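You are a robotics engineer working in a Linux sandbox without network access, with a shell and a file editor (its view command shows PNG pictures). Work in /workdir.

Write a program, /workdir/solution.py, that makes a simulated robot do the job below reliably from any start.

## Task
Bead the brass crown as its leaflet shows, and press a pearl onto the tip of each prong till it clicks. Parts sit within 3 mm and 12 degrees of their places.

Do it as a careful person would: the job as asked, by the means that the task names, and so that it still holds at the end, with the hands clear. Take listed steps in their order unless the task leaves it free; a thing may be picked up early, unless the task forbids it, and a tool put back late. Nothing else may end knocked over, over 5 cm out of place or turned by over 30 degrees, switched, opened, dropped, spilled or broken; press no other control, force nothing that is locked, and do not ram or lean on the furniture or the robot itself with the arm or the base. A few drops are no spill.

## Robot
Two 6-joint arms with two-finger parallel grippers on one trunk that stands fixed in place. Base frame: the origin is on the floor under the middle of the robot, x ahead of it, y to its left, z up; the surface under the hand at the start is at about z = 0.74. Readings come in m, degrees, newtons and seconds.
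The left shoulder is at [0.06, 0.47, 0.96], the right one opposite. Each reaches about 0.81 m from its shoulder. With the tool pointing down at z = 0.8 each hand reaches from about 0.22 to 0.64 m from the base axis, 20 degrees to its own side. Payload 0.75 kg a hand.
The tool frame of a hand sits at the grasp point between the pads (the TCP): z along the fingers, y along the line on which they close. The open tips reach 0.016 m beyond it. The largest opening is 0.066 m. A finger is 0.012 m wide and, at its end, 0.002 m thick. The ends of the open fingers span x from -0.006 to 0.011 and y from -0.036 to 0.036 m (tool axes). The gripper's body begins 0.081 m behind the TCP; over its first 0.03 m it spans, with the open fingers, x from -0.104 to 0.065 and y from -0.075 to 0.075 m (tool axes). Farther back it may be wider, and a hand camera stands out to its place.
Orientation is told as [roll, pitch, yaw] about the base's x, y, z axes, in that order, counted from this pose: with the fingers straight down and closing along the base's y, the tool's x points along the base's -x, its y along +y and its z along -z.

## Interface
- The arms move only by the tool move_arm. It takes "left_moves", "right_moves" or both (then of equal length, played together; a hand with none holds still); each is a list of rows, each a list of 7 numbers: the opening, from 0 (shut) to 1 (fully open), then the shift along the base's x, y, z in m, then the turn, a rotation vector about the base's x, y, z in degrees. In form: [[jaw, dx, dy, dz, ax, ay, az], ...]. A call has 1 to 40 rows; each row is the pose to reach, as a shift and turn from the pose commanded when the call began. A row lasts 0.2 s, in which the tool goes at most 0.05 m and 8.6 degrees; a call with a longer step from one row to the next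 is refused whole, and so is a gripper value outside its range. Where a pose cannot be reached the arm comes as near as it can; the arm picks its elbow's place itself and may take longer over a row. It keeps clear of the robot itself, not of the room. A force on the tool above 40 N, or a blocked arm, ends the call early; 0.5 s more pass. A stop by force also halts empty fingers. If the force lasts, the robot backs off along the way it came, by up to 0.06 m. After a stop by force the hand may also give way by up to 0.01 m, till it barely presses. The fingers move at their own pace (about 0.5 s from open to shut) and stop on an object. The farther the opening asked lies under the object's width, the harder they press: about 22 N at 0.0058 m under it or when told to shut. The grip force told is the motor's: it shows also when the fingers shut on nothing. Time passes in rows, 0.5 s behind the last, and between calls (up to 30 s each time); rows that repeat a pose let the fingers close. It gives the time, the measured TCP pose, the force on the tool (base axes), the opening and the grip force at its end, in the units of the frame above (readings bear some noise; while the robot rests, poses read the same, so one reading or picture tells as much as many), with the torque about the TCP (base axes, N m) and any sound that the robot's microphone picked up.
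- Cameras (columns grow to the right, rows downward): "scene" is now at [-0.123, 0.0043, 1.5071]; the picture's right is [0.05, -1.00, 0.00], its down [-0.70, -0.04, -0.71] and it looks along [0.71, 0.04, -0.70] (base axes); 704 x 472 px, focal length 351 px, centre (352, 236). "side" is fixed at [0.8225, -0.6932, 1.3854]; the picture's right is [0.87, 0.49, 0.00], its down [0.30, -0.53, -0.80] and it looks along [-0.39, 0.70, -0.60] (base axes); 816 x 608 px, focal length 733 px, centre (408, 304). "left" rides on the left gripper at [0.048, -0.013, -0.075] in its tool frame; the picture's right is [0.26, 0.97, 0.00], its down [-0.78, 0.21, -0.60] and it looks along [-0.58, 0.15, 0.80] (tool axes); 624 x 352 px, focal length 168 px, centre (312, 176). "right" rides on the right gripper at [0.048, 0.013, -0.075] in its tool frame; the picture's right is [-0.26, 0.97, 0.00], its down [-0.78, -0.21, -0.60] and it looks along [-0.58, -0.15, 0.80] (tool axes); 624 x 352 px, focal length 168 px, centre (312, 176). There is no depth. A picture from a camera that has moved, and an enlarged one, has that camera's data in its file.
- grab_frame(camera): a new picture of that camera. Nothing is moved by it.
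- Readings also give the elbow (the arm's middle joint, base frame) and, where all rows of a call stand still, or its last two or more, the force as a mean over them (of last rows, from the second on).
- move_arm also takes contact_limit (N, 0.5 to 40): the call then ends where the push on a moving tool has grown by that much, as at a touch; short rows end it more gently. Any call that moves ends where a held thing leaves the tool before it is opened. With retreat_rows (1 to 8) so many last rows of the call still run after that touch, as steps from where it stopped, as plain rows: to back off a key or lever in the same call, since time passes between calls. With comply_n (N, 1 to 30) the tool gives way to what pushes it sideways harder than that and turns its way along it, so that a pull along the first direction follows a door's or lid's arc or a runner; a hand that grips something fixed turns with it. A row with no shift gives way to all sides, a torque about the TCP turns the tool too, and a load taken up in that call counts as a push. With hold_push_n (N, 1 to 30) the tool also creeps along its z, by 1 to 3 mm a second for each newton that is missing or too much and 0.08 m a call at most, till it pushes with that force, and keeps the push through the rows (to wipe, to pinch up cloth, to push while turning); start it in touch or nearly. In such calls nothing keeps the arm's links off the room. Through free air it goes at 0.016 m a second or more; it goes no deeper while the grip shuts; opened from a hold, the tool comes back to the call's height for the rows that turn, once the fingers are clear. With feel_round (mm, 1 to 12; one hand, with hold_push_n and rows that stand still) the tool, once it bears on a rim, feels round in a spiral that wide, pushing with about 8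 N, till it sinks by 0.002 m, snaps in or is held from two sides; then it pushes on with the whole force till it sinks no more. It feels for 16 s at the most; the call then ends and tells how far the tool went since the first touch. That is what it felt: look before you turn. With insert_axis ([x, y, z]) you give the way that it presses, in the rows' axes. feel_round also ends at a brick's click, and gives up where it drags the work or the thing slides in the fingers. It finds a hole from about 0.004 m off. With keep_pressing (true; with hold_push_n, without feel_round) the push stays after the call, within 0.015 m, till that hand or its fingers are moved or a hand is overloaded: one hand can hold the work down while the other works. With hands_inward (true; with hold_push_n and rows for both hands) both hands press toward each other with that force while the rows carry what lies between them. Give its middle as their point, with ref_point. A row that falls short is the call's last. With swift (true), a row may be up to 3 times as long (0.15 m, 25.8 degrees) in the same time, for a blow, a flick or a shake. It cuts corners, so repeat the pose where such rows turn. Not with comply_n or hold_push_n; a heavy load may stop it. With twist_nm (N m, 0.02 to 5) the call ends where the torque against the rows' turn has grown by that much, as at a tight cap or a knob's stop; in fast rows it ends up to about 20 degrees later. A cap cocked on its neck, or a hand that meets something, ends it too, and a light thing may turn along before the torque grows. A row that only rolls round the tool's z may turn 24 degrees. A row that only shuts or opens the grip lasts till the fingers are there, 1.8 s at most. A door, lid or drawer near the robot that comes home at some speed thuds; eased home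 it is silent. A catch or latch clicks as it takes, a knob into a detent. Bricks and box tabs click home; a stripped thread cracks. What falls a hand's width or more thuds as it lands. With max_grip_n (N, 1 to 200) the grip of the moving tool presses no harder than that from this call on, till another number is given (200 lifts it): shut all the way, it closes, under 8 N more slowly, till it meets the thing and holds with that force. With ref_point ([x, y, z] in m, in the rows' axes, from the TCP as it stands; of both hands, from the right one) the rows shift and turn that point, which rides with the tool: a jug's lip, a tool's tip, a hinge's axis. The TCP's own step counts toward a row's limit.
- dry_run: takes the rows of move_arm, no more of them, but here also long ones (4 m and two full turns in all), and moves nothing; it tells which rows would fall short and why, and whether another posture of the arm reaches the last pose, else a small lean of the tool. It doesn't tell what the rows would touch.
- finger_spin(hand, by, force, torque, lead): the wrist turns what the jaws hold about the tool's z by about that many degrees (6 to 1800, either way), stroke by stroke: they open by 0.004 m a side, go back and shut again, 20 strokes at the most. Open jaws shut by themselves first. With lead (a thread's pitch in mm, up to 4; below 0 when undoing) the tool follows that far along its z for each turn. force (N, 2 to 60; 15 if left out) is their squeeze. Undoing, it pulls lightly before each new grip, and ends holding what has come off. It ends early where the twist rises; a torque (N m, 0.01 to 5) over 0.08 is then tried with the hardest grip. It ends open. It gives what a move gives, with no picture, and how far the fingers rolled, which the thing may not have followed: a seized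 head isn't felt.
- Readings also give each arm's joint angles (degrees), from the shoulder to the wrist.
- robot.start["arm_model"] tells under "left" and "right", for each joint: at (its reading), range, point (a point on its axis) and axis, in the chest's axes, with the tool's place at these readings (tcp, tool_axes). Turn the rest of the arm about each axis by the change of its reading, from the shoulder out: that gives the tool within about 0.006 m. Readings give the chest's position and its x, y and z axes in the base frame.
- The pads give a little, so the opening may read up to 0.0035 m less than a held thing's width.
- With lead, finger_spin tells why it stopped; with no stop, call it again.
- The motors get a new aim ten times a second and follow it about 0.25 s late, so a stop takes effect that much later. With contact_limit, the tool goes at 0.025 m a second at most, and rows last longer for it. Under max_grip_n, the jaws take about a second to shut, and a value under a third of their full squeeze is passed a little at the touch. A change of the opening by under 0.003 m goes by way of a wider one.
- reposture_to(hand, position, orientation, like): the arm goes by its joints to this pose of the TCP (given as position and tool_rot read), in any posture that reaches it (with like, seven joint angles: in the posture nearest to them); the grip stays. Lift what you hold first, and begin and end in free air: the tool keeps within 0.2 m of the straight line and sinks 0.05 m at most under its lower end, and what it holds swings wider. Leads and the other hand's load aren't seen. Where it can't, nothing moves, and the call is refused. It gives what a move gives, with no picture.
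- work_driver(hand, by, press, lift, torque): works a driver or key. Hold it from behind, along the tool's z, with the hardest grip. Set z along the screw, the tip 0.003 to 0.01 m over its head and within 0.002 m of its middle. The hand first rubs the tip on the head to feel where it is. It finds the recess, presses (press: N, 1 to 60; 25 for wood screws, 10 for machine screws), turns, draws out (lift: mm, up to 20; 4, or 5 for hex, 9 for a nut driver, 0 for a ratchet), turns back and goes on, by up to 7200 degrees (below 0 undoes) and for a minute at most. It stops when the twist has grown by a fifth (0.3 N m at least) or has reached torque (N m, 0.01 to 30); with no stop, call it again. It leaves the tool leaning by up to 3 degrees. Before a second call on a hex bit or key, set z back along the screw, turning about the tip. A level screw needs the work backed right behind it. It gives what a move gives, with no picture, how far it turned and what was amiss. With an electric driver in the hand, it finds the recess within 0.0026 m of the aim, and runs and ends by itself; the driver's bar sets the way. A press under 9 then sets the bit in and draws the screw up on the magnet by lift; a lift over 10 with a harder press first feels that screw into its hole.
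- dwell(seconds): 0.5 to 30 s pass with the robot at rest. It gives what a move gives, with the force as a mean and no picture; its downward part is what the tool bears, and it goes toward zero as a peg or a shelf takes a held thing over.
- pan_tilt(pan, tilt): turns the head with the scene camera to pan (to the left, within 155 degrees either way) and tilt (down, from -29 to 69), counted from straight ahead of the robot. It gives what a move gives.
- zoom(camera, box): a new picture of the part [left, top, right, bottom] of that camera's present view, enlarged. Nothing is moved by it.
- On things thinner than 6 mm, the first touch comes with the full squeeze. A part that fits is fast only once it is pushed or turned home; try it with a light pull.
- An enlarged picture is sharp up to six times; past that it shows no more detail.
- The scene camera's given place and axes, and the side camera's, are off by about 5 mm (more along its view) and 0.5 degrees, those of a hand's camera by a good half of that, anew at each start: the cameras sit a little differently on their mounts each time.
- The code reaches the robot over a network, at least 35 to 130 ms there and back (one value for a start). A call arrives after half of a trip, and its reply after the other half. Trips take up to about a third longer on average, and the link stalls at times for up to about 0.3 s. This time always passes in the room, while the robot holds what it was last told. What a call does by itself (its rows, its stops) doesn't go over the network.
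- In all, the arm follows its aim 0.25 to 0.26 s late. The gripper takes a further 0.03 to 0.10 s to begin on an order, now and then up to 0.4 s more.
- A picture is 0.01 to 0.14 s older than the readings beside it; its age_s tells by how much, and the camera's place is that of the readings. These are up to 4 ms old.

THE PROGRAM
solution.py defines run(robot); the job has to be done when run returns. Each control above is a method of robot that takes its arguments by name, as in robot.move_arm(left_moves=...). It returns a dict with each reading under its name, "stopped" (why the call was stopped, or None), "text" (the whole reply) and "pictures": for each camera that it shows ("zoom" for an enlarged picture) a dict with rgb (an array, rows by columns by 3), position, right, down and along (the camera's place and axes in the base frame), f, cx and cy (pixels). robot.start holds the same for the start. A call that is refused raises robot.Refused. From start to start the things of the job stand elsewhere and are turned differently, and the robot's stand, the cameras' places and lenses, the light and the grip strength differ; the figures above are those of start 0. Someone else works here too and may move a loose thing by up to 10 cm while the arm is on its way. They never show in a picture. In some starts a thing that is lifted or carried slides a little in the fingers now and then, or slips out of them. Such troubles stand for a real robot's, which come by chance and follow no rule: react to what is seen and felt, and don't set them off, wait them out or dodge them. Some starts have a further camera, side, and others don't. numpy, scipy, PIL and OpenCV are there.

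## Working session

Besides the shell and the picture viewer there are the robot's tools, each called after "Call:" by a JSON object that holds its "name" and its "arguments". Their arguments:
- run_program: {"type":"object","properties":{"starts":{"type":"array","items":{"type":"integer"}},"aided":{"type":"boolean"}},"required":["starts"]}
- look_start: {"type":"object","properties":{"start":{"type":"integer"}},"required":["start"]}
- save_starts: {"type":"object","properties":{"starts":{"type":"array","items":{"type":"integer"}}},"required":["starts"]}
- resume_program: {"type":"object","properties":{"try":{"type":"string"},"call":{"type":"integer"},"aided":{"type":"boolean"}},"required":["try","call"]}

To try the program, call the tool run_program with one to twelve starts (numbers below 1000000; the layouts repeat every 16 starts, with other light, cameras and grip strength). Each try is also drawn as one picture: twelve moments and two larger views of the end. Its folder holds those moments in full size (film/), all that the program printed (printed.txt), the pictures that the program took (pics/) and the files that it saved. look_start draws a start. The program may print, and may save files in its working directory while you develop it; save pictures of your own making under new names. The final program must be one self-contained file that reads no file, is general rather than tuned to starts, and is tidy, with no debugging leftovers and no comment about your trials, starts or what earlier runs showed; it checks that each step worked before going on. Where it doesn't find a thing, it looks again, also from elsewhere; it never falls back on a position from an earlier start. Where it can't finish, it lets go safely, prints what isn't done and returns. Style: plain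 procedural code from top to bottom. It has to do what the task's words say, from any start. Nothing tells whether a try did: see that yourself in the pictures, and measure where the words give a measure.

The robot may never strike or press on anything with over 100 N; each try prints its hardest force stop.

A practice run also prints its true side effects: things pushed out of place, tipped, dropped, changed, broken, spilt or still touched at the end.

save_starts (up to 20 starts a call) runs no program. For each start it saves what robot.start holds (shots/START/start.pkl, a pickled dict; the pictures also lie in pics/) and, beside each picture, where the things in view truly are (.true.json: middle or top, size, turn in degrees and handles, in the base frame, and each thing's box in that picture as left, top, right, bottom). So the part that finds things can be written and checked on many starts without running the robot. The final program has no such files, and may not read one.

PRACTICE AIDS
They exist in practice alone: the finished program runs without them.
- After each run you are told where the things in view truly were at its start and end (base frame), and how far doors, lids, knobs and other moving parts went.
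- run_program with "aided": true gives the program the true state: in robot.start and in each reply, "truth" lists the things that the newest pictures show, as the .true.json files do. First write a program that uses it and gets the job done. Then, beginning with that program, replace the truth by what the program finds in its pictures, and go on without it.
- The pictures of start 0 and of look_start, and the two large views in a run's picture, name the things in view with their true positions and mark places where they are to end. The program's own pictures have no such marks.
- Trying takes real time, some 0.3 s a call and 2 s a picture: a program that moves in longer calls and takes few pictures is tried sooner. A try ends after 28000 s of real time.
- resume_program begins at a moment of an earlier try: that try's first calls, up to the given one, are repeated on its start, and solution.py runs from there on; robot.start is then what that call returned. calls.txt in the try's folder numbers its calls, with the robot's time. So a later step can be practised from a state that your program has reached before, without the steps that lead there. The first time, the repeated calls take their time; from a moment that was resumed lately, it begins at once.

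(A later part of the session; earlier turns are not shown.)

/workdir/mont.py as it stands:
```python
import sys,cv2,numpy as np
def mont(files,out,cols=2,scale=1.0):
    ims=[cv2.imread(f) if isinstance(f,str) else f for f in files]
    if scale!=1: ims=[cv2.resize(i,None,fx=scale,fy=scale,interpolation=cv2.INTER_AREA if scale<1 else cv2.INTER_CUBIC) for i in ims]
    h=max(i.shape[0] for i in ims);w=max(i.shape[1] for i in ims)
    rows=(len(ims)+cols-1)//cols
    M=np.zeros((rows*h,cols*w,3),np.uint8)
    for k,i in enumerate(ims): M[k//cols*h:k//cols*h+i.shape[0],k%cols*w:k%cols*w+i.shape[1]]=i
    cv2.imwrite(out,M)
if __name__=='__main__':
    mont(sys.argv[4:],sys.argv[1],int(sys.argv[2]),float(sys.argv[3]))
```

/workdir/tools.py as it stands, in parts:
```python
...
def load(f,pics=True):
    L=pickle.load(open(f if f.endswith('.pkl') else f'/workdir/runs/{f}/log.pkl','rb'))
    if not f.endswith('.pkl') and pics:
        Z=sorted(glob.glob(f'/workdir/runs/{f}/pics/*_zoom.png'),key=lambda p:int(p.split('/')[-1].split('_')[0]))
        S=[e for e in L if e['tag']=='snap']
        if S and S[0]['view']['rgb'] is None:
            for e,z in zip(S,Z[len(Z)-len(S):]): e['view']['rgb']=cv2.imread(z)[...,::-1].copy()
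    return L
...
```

```bash
cd /workdir && cat src/p4_survey.py src/p5_plan.py
```

```text
# ---------------------------------------------------------------- surveying the table

def from_above(views, colour, height):
    """How much each millimetre of a level plane over the table looks like a colour."""
    x, y = np.meshgrid(GRID_X, GRID_Y, indexing="ij")
    likeness = np.zeros(x.shape, np.float32)
    for view in views:
        pixels = project(view, np.dstack([x, y, np.full(x.shape, TABLE + height)]))
        shown = np.all((pixels > 0) & (pixels < view["hidden"].shape[::-1]), axis=-1)
        likeness = np.maximum(likeness, sample(view["maps"][colour], pixels) * shown)
    return likeness


def tray_ring(inset, spacing):
    """Points around a tray, so far inside its outer edge."""
    corners = (TRAY_HALF - inset) * np.array([[1, 1, 0], [-1, 1, 0], [-1, -1, 0], [1, -1, 0], [1, 1, 0]])
    return np.vstack([np.linspace(a, b, int(np.linalg.norm(b - a) / spacing), endpoint=False)
                      for a, b in zip(corners, corners[1:])])


def fit_tray(levels, best):
    """The x, y and yaw near these at which a tray's rim shows best, and how well it shows there."""
    for step, counts in ((0.004, (15, 20, 9)), (0.0007, (6, 6, 5))):
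        guesses = best + np.array(list(itertools.product(*[range(-n, n + 1) for n in counts]))) * step * [1, 1, 9]
        x, y, yaw = guesses.T[..., None]
        scores = 0
        for wood, ring in levels:
            rows = x + ring[:, 0] * np.cos(yaw) - ring[:, 1] * np.sin(yaw) - GRID_X[0]
            columns = y + ring[:, 0] * np.sin(yaw) + ring[:, 1] * np.cos(yaw) - GRID_Y[0]
            scores = scores + sample(wood, 1000 * np.dstack([columns, rows]) + 0.5).mean(1) / len(levels)
        best = guesses[scores.argmax()]
    return best, scores.max()


def find_trays(cell, views):
    """Update the poses of the trays to the left and right of the crown, by their wooden rims."""
    levels = [(cv2.GaussianBlur(from_above(views, "wood", height), (0, 0), 1), tray_ring(inset, 0.008))
              for height, inset in ((0.002, 0.001), (0.011, 0.0015), (0.011, 0.0065))]
    for name, side in SIDES.items():
        axes, middle = cell["trays"].get(name, (np.eye(3), cell["stand"] + [0, 0.25 * side, 0]))
        for turned in (0, 0.6, -0.6):
            (x, y, yaw), score = fit_tray(levels, np.r_[middle[:2], yaw_of(axes) + turned])
            note("trays", best=score)  #dbg
            if score > 0.45:
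                cell["trays"][name] = turn(2, yaw), np.array([x, y, TABLE])
                break


def strayed(cell, name, distance, angle):
    """Whether a tray lies farther from its first place than this, or is turned by more degrees."""
    (axes, middle), (home_axes, home) = cell["trays"][name], cell["homes"][name]
    return np.linalg.norm(middle - home) > distance or abs(np.degrees(yaw_of(home_axes.T @ axes))) > angle


def pin_under(cell, part):
    """The tray on whose pin a part may be caught and the way to that pin, or None."""
    for name, (axes, middle) in cell["trays"].items():
        for way in (middle + np.array(TRAY_PINS[name]) @ axes.T - part["foot"]) * [1, 1, 0]:
            if np.linalg.norm(way) < part_radius(part["kind"]):
                return name, way
    return None


def refine_trays(cell):
    """The beads that the leaflet doesn't ask for sit on pins, which places their tray more finely."""
    pins = [pin_under(cell, part) for part in cell["parts"] if part["kind"] in ("orange", "purple")]
    for name, (axes, middle) in cell["trays"].items():
        ways = [way for tray, way in filter(None, pins) if tray == name]
        cell["trays"][name] = axes, middle - sum(ways) / max(len(ways), 1)
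        cell["homes"].setdefault(name, cell["trays"][name])


def floor_at(cell, point):
    """The height of what a part would stand on here."""
    if np.linalg.norm((point - cell["stand"])[:2]) < STAND_RADIUS:
        return TABLE + STAND_HEIGHT
    for axes, middle in cell["trays"].values():
        if np.all(np.abs((point - middle) @ axes)[:2] < TRAY_HALF[:2]):
            return TABLE + TRAY_FLOOR
    return TABLE


def blobs(view, kind):
    """Pixels at which a round patch of a part's colour and size stands out from its ground."""
    height, width = view["hidden"].shape
    size = 1000 * part_radius(kind) * pixels_per_mm(view, onto_level(view, np.array([width, height]) / 2, TABLE))
    likeness = 4 * np.log(view["maps"][kind] + 1) if kind == "pearl" else view["maps"][kind]
    soft = cv2.GaussianBlur(likeness, (0, 0), 0.2 * size)
    steps = [np.rint(1.6 * size * turn(2, angle)[:2, 0]).astype(int) for angle in np.radians(np.arange(0, 360, 30))]
    around = np.sort([np.roll(soft, step, (0, 1)) for step in steps], axis=0)[-3]
    contrast = cv2.GaussianBlur(likeness, (0, 0), 0.45 * size) - around
    peaks = (contrast == cv2.dilate(contrast, np.ones((15, 15)))) & (contrast > (0.08 if kind == "pearl" else 0.3))
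    return np.argwhere(peaks)[np.argsort(-contrast[peaks])][:40, ::-1] + 0.5


def candidates(cell, view, kind):
    """Every patch of a picture that may be a loose part of a kind, scored by how like one it is."""
    found, half = [], UP * part_height(kind) / 2
    for pixel in blobs(view, kind):
        guess = onto_level(view, pixel, TABLE + 0.003 + half[2])
        if not (0.22 < guess[0] < cell["stand"][0] + 0.165 and abs(guess[1]) < 0.6):
            continue
        level = floor_at(cell, guess) + half[2]
        pose, share = fit_part(view, kind, (np.eye(3), onto_level(view, pixel, level) - half), (3, 3, 1))
        pixel = project(view, pose[1] + half)
        middle = onto_level(view, pixel, level)
        size = np.linalg.norm(middle - view["eye"]) / np.linalg.norm(pose[1] + half - view["eye"])
        inner = pixel + np.array([[[0, 0], [3, 3], [-3, 3], [3, -3], [-3, -3], [0, 5], [5, 0], [-5, 0]]])
        score = share * np.median(sample(view["maps"]["white" if kind == "pearl" else kind], inner)) - abs(np.log(size))
        score -= 0.1 * (level > TABLE + STAND_HEIGHT)
        score -= 0.15 * sum(np.linalg.norm(place - middle + half) < 0.008 for place in cell["empty"])
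        if not on_crown(cell, view, middle):
            found.append(dict(kind=kind, foot=middle - half, score=score))
    return found


def shows_clearly(part):
    """Glints look like pearls and brass like the yellow bead, so these two need a higher score."""
    return part["score"] > (0.47 if part["kind"] in ("pearl", "yellow") else 0.35)


def lacking(cell, kind):
    """How many parts of a kind are still to go onto the crown."""
    return sum(list(step.values()).count(kind) for step in STEPS) - sum(stack.count(kind) for stack in cell["stacks"])


def surplus(cell, parts, kind):
    return sum(part["kind"] == kind for part in parts) - lacking(cell, kind)


def credible(cell, found):
    """Of the candidates, best first: all clear ones, and faint ones only to make up the number."""
    parts = []
    for part in sorted(found, key=lambda part: -part["score"]):
        needed = part["score"] > 0.25 and surplus(cell, parts, part["kind"]) < 0
        if (shows_clearly(part) or needed) and all(np.linalg.norm(part["foot"] - other["foot"]) > 0.012 for other in parts):
            parts.append(part)
    return parts


def on_crown(cell, view, point):
    """Whether a point lies on the line of sight to one of the parts that are already threaded."""
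    return any(np.linalg.norm(np.cross(foot + UP * part_height(kind) / 2 - point, unit(point - view["eye"]))) < 0.007
               for kind, foot in threaded(cell, cell["crown"]))


def threaded(cell, crown):
    """The kind and the foot of every part on the prongs."""
    return [(kind, seat(crown, prong, stack[:k])) for prong, stack in enumerate(cell["stacks"])
            for k, kind in enumerate(stack)]


def seat(crown, prong, stack):
    return crown[1] + crown[0] @ (CUPS[prong] + UP * sum(part_height(kind) - 0.0003 for kind in stack))


def prong_tip(crown, prong):
    return crown[1] + crown[0] @ (CUPS[prong] + UP * PRONG_LENGTHS[prong])


def posts(points, radius, top):
    """Obstacles are upright cylinders: rows of x, y, radius and the height of the top."""
    points = np.reshape(points, (-1, 3))
    return np.column_stack([points[:, :2], np.full(len(points), radius), np.broadcast_to(top, len(points))])


def find_furniture(cell, views):
    """The trays, the cloth pouches, the crown's stand and the leaflet behind it, as obstacles."""
    pieces = [posts(cell["stand"], STAND_RADIUS, TABLE + STAND_HEIGHT)]
    for name, (axes, middle) in cell["trays"].items():
        pieces.append(posts(tray_ring(0.004, 0.004) @ axes.T + middle, 0.0042, TABLE + TRAY_RIM))
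        pieces.append(posts(np.array(TRAY_PINS[name]) @ axes.T + middle, 0.0005, TABLE + TRAY_FLOOR + 0.004))
    cloth = np.maximum(from_above(views, "teal", 0.003), from_above(views, "purple", 0.003)) > 0.5
    rows, columns = 8 * np.argwhere(cv2.erode(cloth.astype(np.uint8), np.ones((7, 7)))[::8, ::8]).T
    behind = GRID_X[rows] > cell["stand"][0] + 0.09
    pieces.append(posts(np.c_[GRID_X[rows], GRID_Y[columns], 0 * rows][behind], 0.005, TABLE + 0.025))
    for height, across in itertools.product(np.arange(0.03, 0.25, 0.04), np.arange(-0.26, 0.27, 0.02)):
        pieces.append(posts(cell["stand"] + [0.16 + 0.4 * height, across, 0], 0.015, TABLE + height))
    return np.vstack(pieces)


def survey(cell):
    """With both arms out of the way, map the table from the head."""
    for arm in cell["arms"].values():
        rest(cell, arm)
    views = [snap(cell, "scene", list(itertools.product((0.28, 0.78), (y - 0.2, y + 0.2), [TABLE])), 0)
             for y in (0.38, 0, -0.38)]
    find_trays(cell, views)
    cell["parts"] = credible(cell, [part for view in views for kind in PROFILES for part in candidates(cell, view, kind)])
    refine_trays(cell)
    cell["furniture"] = find_furniture(cell, views)
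    say("survey", " ".join(p["kind"][:2] + "%d" % (100 * p["score"]) for p in cell["parts"]))  #dbg
    note("survey", parts=[dict(p) for p in cell["parts"]], trays=dict(cell["trays"]), furniture=cell["furniture"], crown=cell["crown"], stand=cell["stand"])  #dbg


def search_by_hand(cell):
    """While parts are missing from the map, look over the table with the hands' cameras."""
    for arm, (x, y) in itertools.product(cell["arms"].values(), ((0.63, 0.12), (0.63, 0.38), (0.42, 0.38), (0.42, 0.12))):
        clear = list(filter(shows_clearly, cell["parts"]))
        missing = [kind for kind in PROFILES if surplus(cell, clear, kind) < 0]
        place = np.array([x, y * arm["side"], TABLE])
        toe = place - 0.19 * unit((place - shoulder(arm)) * [1, 1, 0]) + 0.15 * UP
        joints = posture(arm, toe, leaning(bearing(arm, place), -10))
        if missing and joints is not None and travel(cell, arm, joints, 1):
            view = snap(cell, arm["name"], place, 0.14)
            hide_hand(view, arm)
            found = [dict(part, doubt=0.035) for kind in missing for part in candidates(cell, view, kind)
                     if all(np.linalg.norm(part["foot"] - other["foot"]) > (0.04 if other["kind"] == kind else 0.02)
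                            for other in cell["parts"])]
            say("search", arm["name"], place, *[(p["kind"], p["foot"].round(3), round(float(p["score"]), 2)) for p in found if p["score"] > 0.3])  #dbg
            cell["parts"] = credible(cell, cell["parts"] + found)

# ---------------------------------------------------------------- choosing grips and paths

def obstacles(cell, but_part=None, but_prong=None):
    """All that a hand must keep clear of, without the part or the prong that it works on."""
    crown = cell["crown"]
    angles = np.radians(np.arange(0, 360, 3))
    band = crown[1] + RING * np.c_[np.cos(angles), np.sin(angles), 0 * angles]
    pieces = [cell["furniture"], posts(band, 0.002, crown[1][2] - 0.003)]
    things = [(part["kind"], part["foot"]) for part in cell["parts"] if part is not but_part]
    for prong, stack in enumerate(cell["stacks"]):
        if prong != but_prong:
            tip = prong_tip(crown, prong)
            pieces += [posts(tip, 0.0012, tip[2]), posts(tip, 0.006, crown[1][2])]
            things += [(kind, seat(crown, prong, stack[:k])) for k, kind in enumerate(stack)]
    for kind, foot in things:
        for width, height in ((1, 0.75), (0.75, 1)):
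            pieces.append(posts(foot, width * part_radius(kind), foot[2] + height * part_height(kind)))
    return np.vstack(pieces)


def hand_points(gaps):
    """Points on the edges of a hand, from its toe and in its axes, with the fingers at these gaps."""
    depths = np.array([0, 2, 4, 7, 10, 14, 19, 25, 32, 40, 52, 66, 80]) / 1000
    edges = [np.c_[np.interp(depths, (0, 0.04, 0.08), xs), np.interp(depths, (0, 0.04, 0.08), ys), -depths]
             for xs, ys in FINGER_EDGES]
    finger = np.vstack(edges + [[[-0.003, 0.0015, 0], [-0.0065, 0.0015, 0]]])
    fingers = [(finger + [0, gap / 2, 0]) * [1, side, 1] for gap in gaps for side in (1, -1)]
    body = [(x, y, z) for x, half, z in BODY_EDGES for y in np.linspace(-half, half, int(half / 0.006) + 1)]
    return np.vstack(fingers + [body])


def clearance(toe, axes, points, walls):
    """The least room that a hand has; its far parts need more, as their place is less sure."""
    placed = toe + points @ axes.T
    doubt = 0.06 * np.linalg.norm(points, axis=1)
    room = np.min((placed[:, 2] - TABLE - doubt)[doubt > 0.004])
    low = placed[:, 2] - doubt < walls[:, 3].max(initial=0) + 0.02
    near = np.all((walls[:, :2] + walls[:, 2:3] + 0.02 > placed[:, :2].min(0))
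                  & (walls[:, :2] - walls[:, 2:3] - 0.02 < placed[:, :2].max(0)), axis=1)
    placed, doubt, walls = placed[low], doubt[low], walls[near]
    aside = np.hypot(placed[:, :1] - walls[:, 0], placed[:, 1:2] - walls[:, 1]) - walls[:, 2]
    above = placed[:, 2:] - walls[:, 3]
    gaps = np.hypot(aside.clip(0), above.clip(0)) + np.maximum(aside, above).clip(max=0)
    return min(room, np.min(gaps - doubt[:, None], initial=1))


def make_grip(arm, kind, foot, heading, tilt, spare, walls):
    """A grip with a part's waist well within the fingertips. It costs more the less room the hand has."""
    ahead, axes, width = turn(2, np.radians(heading))[:, 0], leaning(heading, tilt), 2 * part_radius(kind)
    offset = 0.0007 * UP - (part_height(kind) / 2 - 0.0007) * np.tan(np.radians(45 - tilt)) * ahead
    beyond = 0.012 * unit((foot - shoulder(arm)) * [1, 1, 0])
    if any(posture(arm, foot + offset + beyond + lift * UP, axes) is None for lift in (0, 0.05)):
        return NO_WAY
    sight = np.linspace(axes.T @ (0.005 * UP - offset), arm["eye"] - arm["toe"], 20)[2:10]
    points = np.vstack([hand_points((width, width + spare, width + 2 * spare)), sight])
    room = clearance(foot + offset, axes, points, above_floor(walls, foot))
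    return dict(cost=0.5 * max(0, 4.5 - 1000 * room)**2, arm=arm, heading=heading, tilt=tilt, foot=foot, offset=offset,
                room=room,  #dbg
                joints=posture(arm, foot + offset, axes), jaw=(width + 2 * spare) / FULL_GAP)


def above_floor(walls, foot):
    """For a part on the table, a tray or the stand, only what rises above that is in the way."""
    return walls[walls[:, 3] > foot[2] + 0.002] if foot[2] < TABLE + CUP_HEIGHT - 0.01 else walls


def dearer(option, extra):
    return dict(option, cost=option["cost"] + extra)


def cheapest(options):
    return min(options, key=lambda option: option["cost"], default=NO_WAY)


def best_grip(arm, kind, foot, tilt, walls, spares, failed=()):
    """The heading and the opening at which a leaning hand has the most room around a part."""
    best = NO_WAY
    for offset, spare in itertools.product(sorted(range(-80, 81, 8), key=abs), spares):
        heading = bearing(arm, foot) + offset
        cost = (offset / 28)**2 + 350 * (spares[0] - spare)
        cost += sum(12 * np.exp(-((heading - other) / 15)**2) for other in failed)
        if cost < best["cost"]:
            best = cheapest([best, dearer(make_grip(arm, kind, foot, heading, tilt, spare, walls), cost)])
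    return best


def pick_grips(cell, arm, part, tilts):
    """A part's best grip at each tilt, away from the headings that have failed on it."""
    walls = obstacles(cell, but_part=part)
    failed = [heading for place, name, heading in cell["failed"]
              if name == arm["name"] and np.linalg.norm(place - part["foot"]) < 0.008]
    return [best_grip(arm, part["kind"], part["foot"], tilt, walls, (0.008, 0.005, 0.003), failed) for tilt in tilts]


def room_at(walls, spot):
    return np.min(np.linalg.norm(walls[:, :2] - spot[:2], axis=1) - walls[:, 2])


def free_spots(walls, near):
    """Places on the bare table in front of the crown, the nearest first."""
    spots = [np.array([x, y, TABLE]) for x in np.arange(0.31, 0.46, 0.035) for y in np.arange(-0.35, 0.36, 0.035)]
    return sorted((spot for spot in spots if room_at(walls, spot) > 0.035), key=lambda spot: np.linalg.norm(spot - near))


def plan_relay(cell, part, taker):
    """How to move a part to a free spot from which an arm can take it to the crown."""
    kind, walls, options = part["kind"], obstacles(cell, but_part=part), []
    for giver in cell["arms"].values():
        take = cheapest(dearer(grip, ((tilt - 30) / 12)**2)
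                        for grip, tilt in zip(pick_grips(cell, giver, part, TABLE_TILTS), TABLE_TILTS))
        for spot in free_spots(walls, part["foot"]):
            cost = take["cost"] + 6 * np.linalg.norm(spot - part["foot"])
            if cost < cheapest(options)["cost"]:
                leave = best_grip(giver, kind, spot, take["tilt"], walls, (0.005,))
                retake = best_grip(taker, kind, spot, CROWN_TILTS[1], walls, (0.008,))
                options.append(dict(cost=cost + leave["cost"] + retake["cost"], part=part, take=take, leave=leave))
    return cheapest(options)


def plan_return(cell, name):
    """A grip on a tray's rim, as wide as for a pearl, both where the tray is and where it belongs."""
    walls, options = obstacles(cell), []
    for arm, edge, along, way, tilt in itertools.product(cell["arms"].values(), range(4), (-0.04, 0, 0.04), (90, -90),
                                                         (7, 16, 25, 34)):
        side = turn(2, edge * np.pi / 2)
        spot = side @ [TRAY_HALF[edge % 2] - 0.004, along, TRAY_RIM - 0.002]
        take, leave = (make_grip(arm, "pearl", middle + axes @ spot, np.degrees(yaw_of(axes @ side)) + way, tilt, 0.007, walls)
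                       for axes, middle in (cell["trays"][name], cell["homes"][name]))
        if take["cost"] + leave["cost"] < np.inf:
            winding = np.abs(take["joints"] - leave["joints"]).max() + np.abs(take["joints"][3::2]).max() / 2
            cost = take["cost"] + leave["cost"] + (tilt / 12)**2 + (winding / 40)**2 + 20 * abs(along)
            options.append(dict(cost=cost, take=take, leave=leave))
    return cheapest(options)


def plan_loosening(cell, part):
    """How to draw a part off a pin with a steep hand, and to set it down only a short way off.

    A part that is caught turns the tray till two of its ten flats lie on the pads, so the grips keep
    to those flats. By turns they close firmly along the line to the pin and lightly across it.
    """
    kind, foot, walls = part["kind"], part["foot"], obstacles(cell, but_part=part)
    tray, way = pin_under(cell, part)
    tries, take = cell["loosened"].count(kind), NO_WAY
    if tries >= 14 or strayed(cell, tray, 0.04, 25):
        return NO_WAY
    for arm, tilt, flat in itertools.product(cell["arms"].values(), range(4, 47, 3), range(0, 360, 36)):
        heading, askew = np.degrees(np.arctan2(way[1], way[0])) + flat, (flat + 90 * tries) % 180 - 90
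        cost = (askew / 18)**2 + ((tilt - 8) / 6)**2 + ((heading - bearing(arm, foot) + 180) % 360 - 180)**2 / 60**2
        if cost < take["cost"]:
            take = cheapest([take, dearer(make_grip(arm, kind, foot, heading, tilt, 0.006, walls), cost)])
    if take["cost"] == np.inf:
        return NO_WAY
    deep = UP * part_height(kind) / 2 + leaning(take["heading"], take["tilt"]) @ [0.0077, 0, 0.0072]
    take["offset"] = np.r_[deep[:2], max(deep[2], take["offset"][2])]
    leaves = []
    for length, angle in itertools.product((0.012, 0.016, 0.02), np.radians(np.arange(0, 360, 20))):
        spot = foot + length * turn(2, angle)[:, 0]
        if room_at(above_floor(walls, foot), spot) > part_radius(kind) + 0.005:
            leaves.append(dearer(make_grip(take["arm"], kind, spot, take["heading"], take["tilt"], 0.005, walls), 100 * length))
    leave = cheapest(leaves)
    return dict(cost=take["cost"] + leave["cost"], part=part, take=take, leave=leave, tray=tray,
                force=LIGHT_GRIP if tries % 2 else FULL_GRIP)


def plan_next(cell, wanted):
    """The easiest next move toward filling these prongs: onto one, to a free spot or off a pin."""
    direct, takers, takes = [], {}, {}
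    parts = [part for kind in sorted(set(wanted.values()))
             for part in [part for part in cell["parts"] if part["kind"] == kind][:lacking(cell, kind)]]
    pinned = [part for part in parts if pin_under(cell, part)]
    parts = [part for part in parts if not pin_under(cell, part)]
    for (prong, kind), arm in itertools.product(wanted.items(), cell["arms"].values()):
        if arm["side"] * (prong - 3) > 0:
            continue
        goal = seat(cell["crown"], prong, cell["stacks"][prong]) + UP * LAST_SLIDE * (kind != "pearl")
        walls = obstacles(cell, but_prong=prong)
        leaves = [best_grip(arm, kind, goal, tilt, walls, (0.004, 0.002)) for tilt in CROWN_TILTS]
        if cheapest(leaves)["cost"] < takers.get(prong, (np.inf,))[0]:
            takers[prong] = cheapest(leaves)["cost"], arm
        for index, part in enumerate(parts):
            if part["kind"] != kind or cheapest(leaves)["cost"] == np.inf:
                continue
            if (index, arm["name"]) not in takes:
                takes[index, arm["name"]] = pick_grips(cell, arm, part, CROWN_TILTS)
            for take, leave, tilt in zip(takes[index, arm["name"]], leaves, CROWN_TILTS):
                cost = take["cost"] + leave["cost"] + ((tilt - 38) / 6)**2
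                order = 2 * (arm is not cell["busy"]) - 4 * arm["side"] * part["foot"][1] - 0.5 * (prong == 3)
                direct.append(dict(cost=cost + order, effort=cost, part=part, take=take, leave=leave, prong=prong))
    easy = cheapest(option for option in direct if option["effort"] < 7)
    if easy["cost"] < np.inf:
        return easy
    options = [dict(option, cost=option["effort"]) for option in direct]
    for part in parts:
        needy = [takers[prong] for prong in takers if wanted[prong] == part["kind"]]
        if needy and part.get("relayed", 0) < 2:
            effort, taker = min(needy, key=lambda need: need[0])
            options.append(dearer(plan_relay(cell, part, taker), effort + 4))
    return cheapest(options + [dearer(plan_loosening(cell, part), 30) for part in pinned])


def clear_path(cell, arm, goal, jaw):
    """Postures that lead to a goal over a path that is no higher than it needs to be."""
    ends = arm["now"], goal
    heights = [hand_pose(arm, end)[0][2] for end in ends]
    points, walls = hand_points((arm["gap"], FULL_GAP * (jaw or 0))), obstacles(cell)
    for height in np.arange(TABLE + 0.04, TABLE + 0.15, 0.01):
        start, end = (shifted(arm, joints, UP * max(0, height - z)) for joints, z in zip(ends, heights))
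        if all(clearance(*hand_pose(arm, joints), points, walls) > 0.014 for joints in stretch(arm, start, end, 0.012)):
            break
    note("travel", height=height)  #dbg
    return [start] * int(height > heights[0]) + [end] + [goal] * int(height > heights[1])


def travel(cell, arm, goal, jaw=None):
    """Go to a posture with the other arm out of the way. A move that ends early is taken up once more."""
    for other in cell["arms"].values():
        if other is not arm and other is cell["busy"]:
            rest(cell, other)
    cell["busy"] = arm
    return any(move(cell, arm, clear_path(cell, arm, goal, jaw), jaw) for _ in range(2))


def rest(cell, arm):
    if arm is cell["busy"]:
        travel(cell, arm, rest_posture(arm))
        cell["busy"] = None
```

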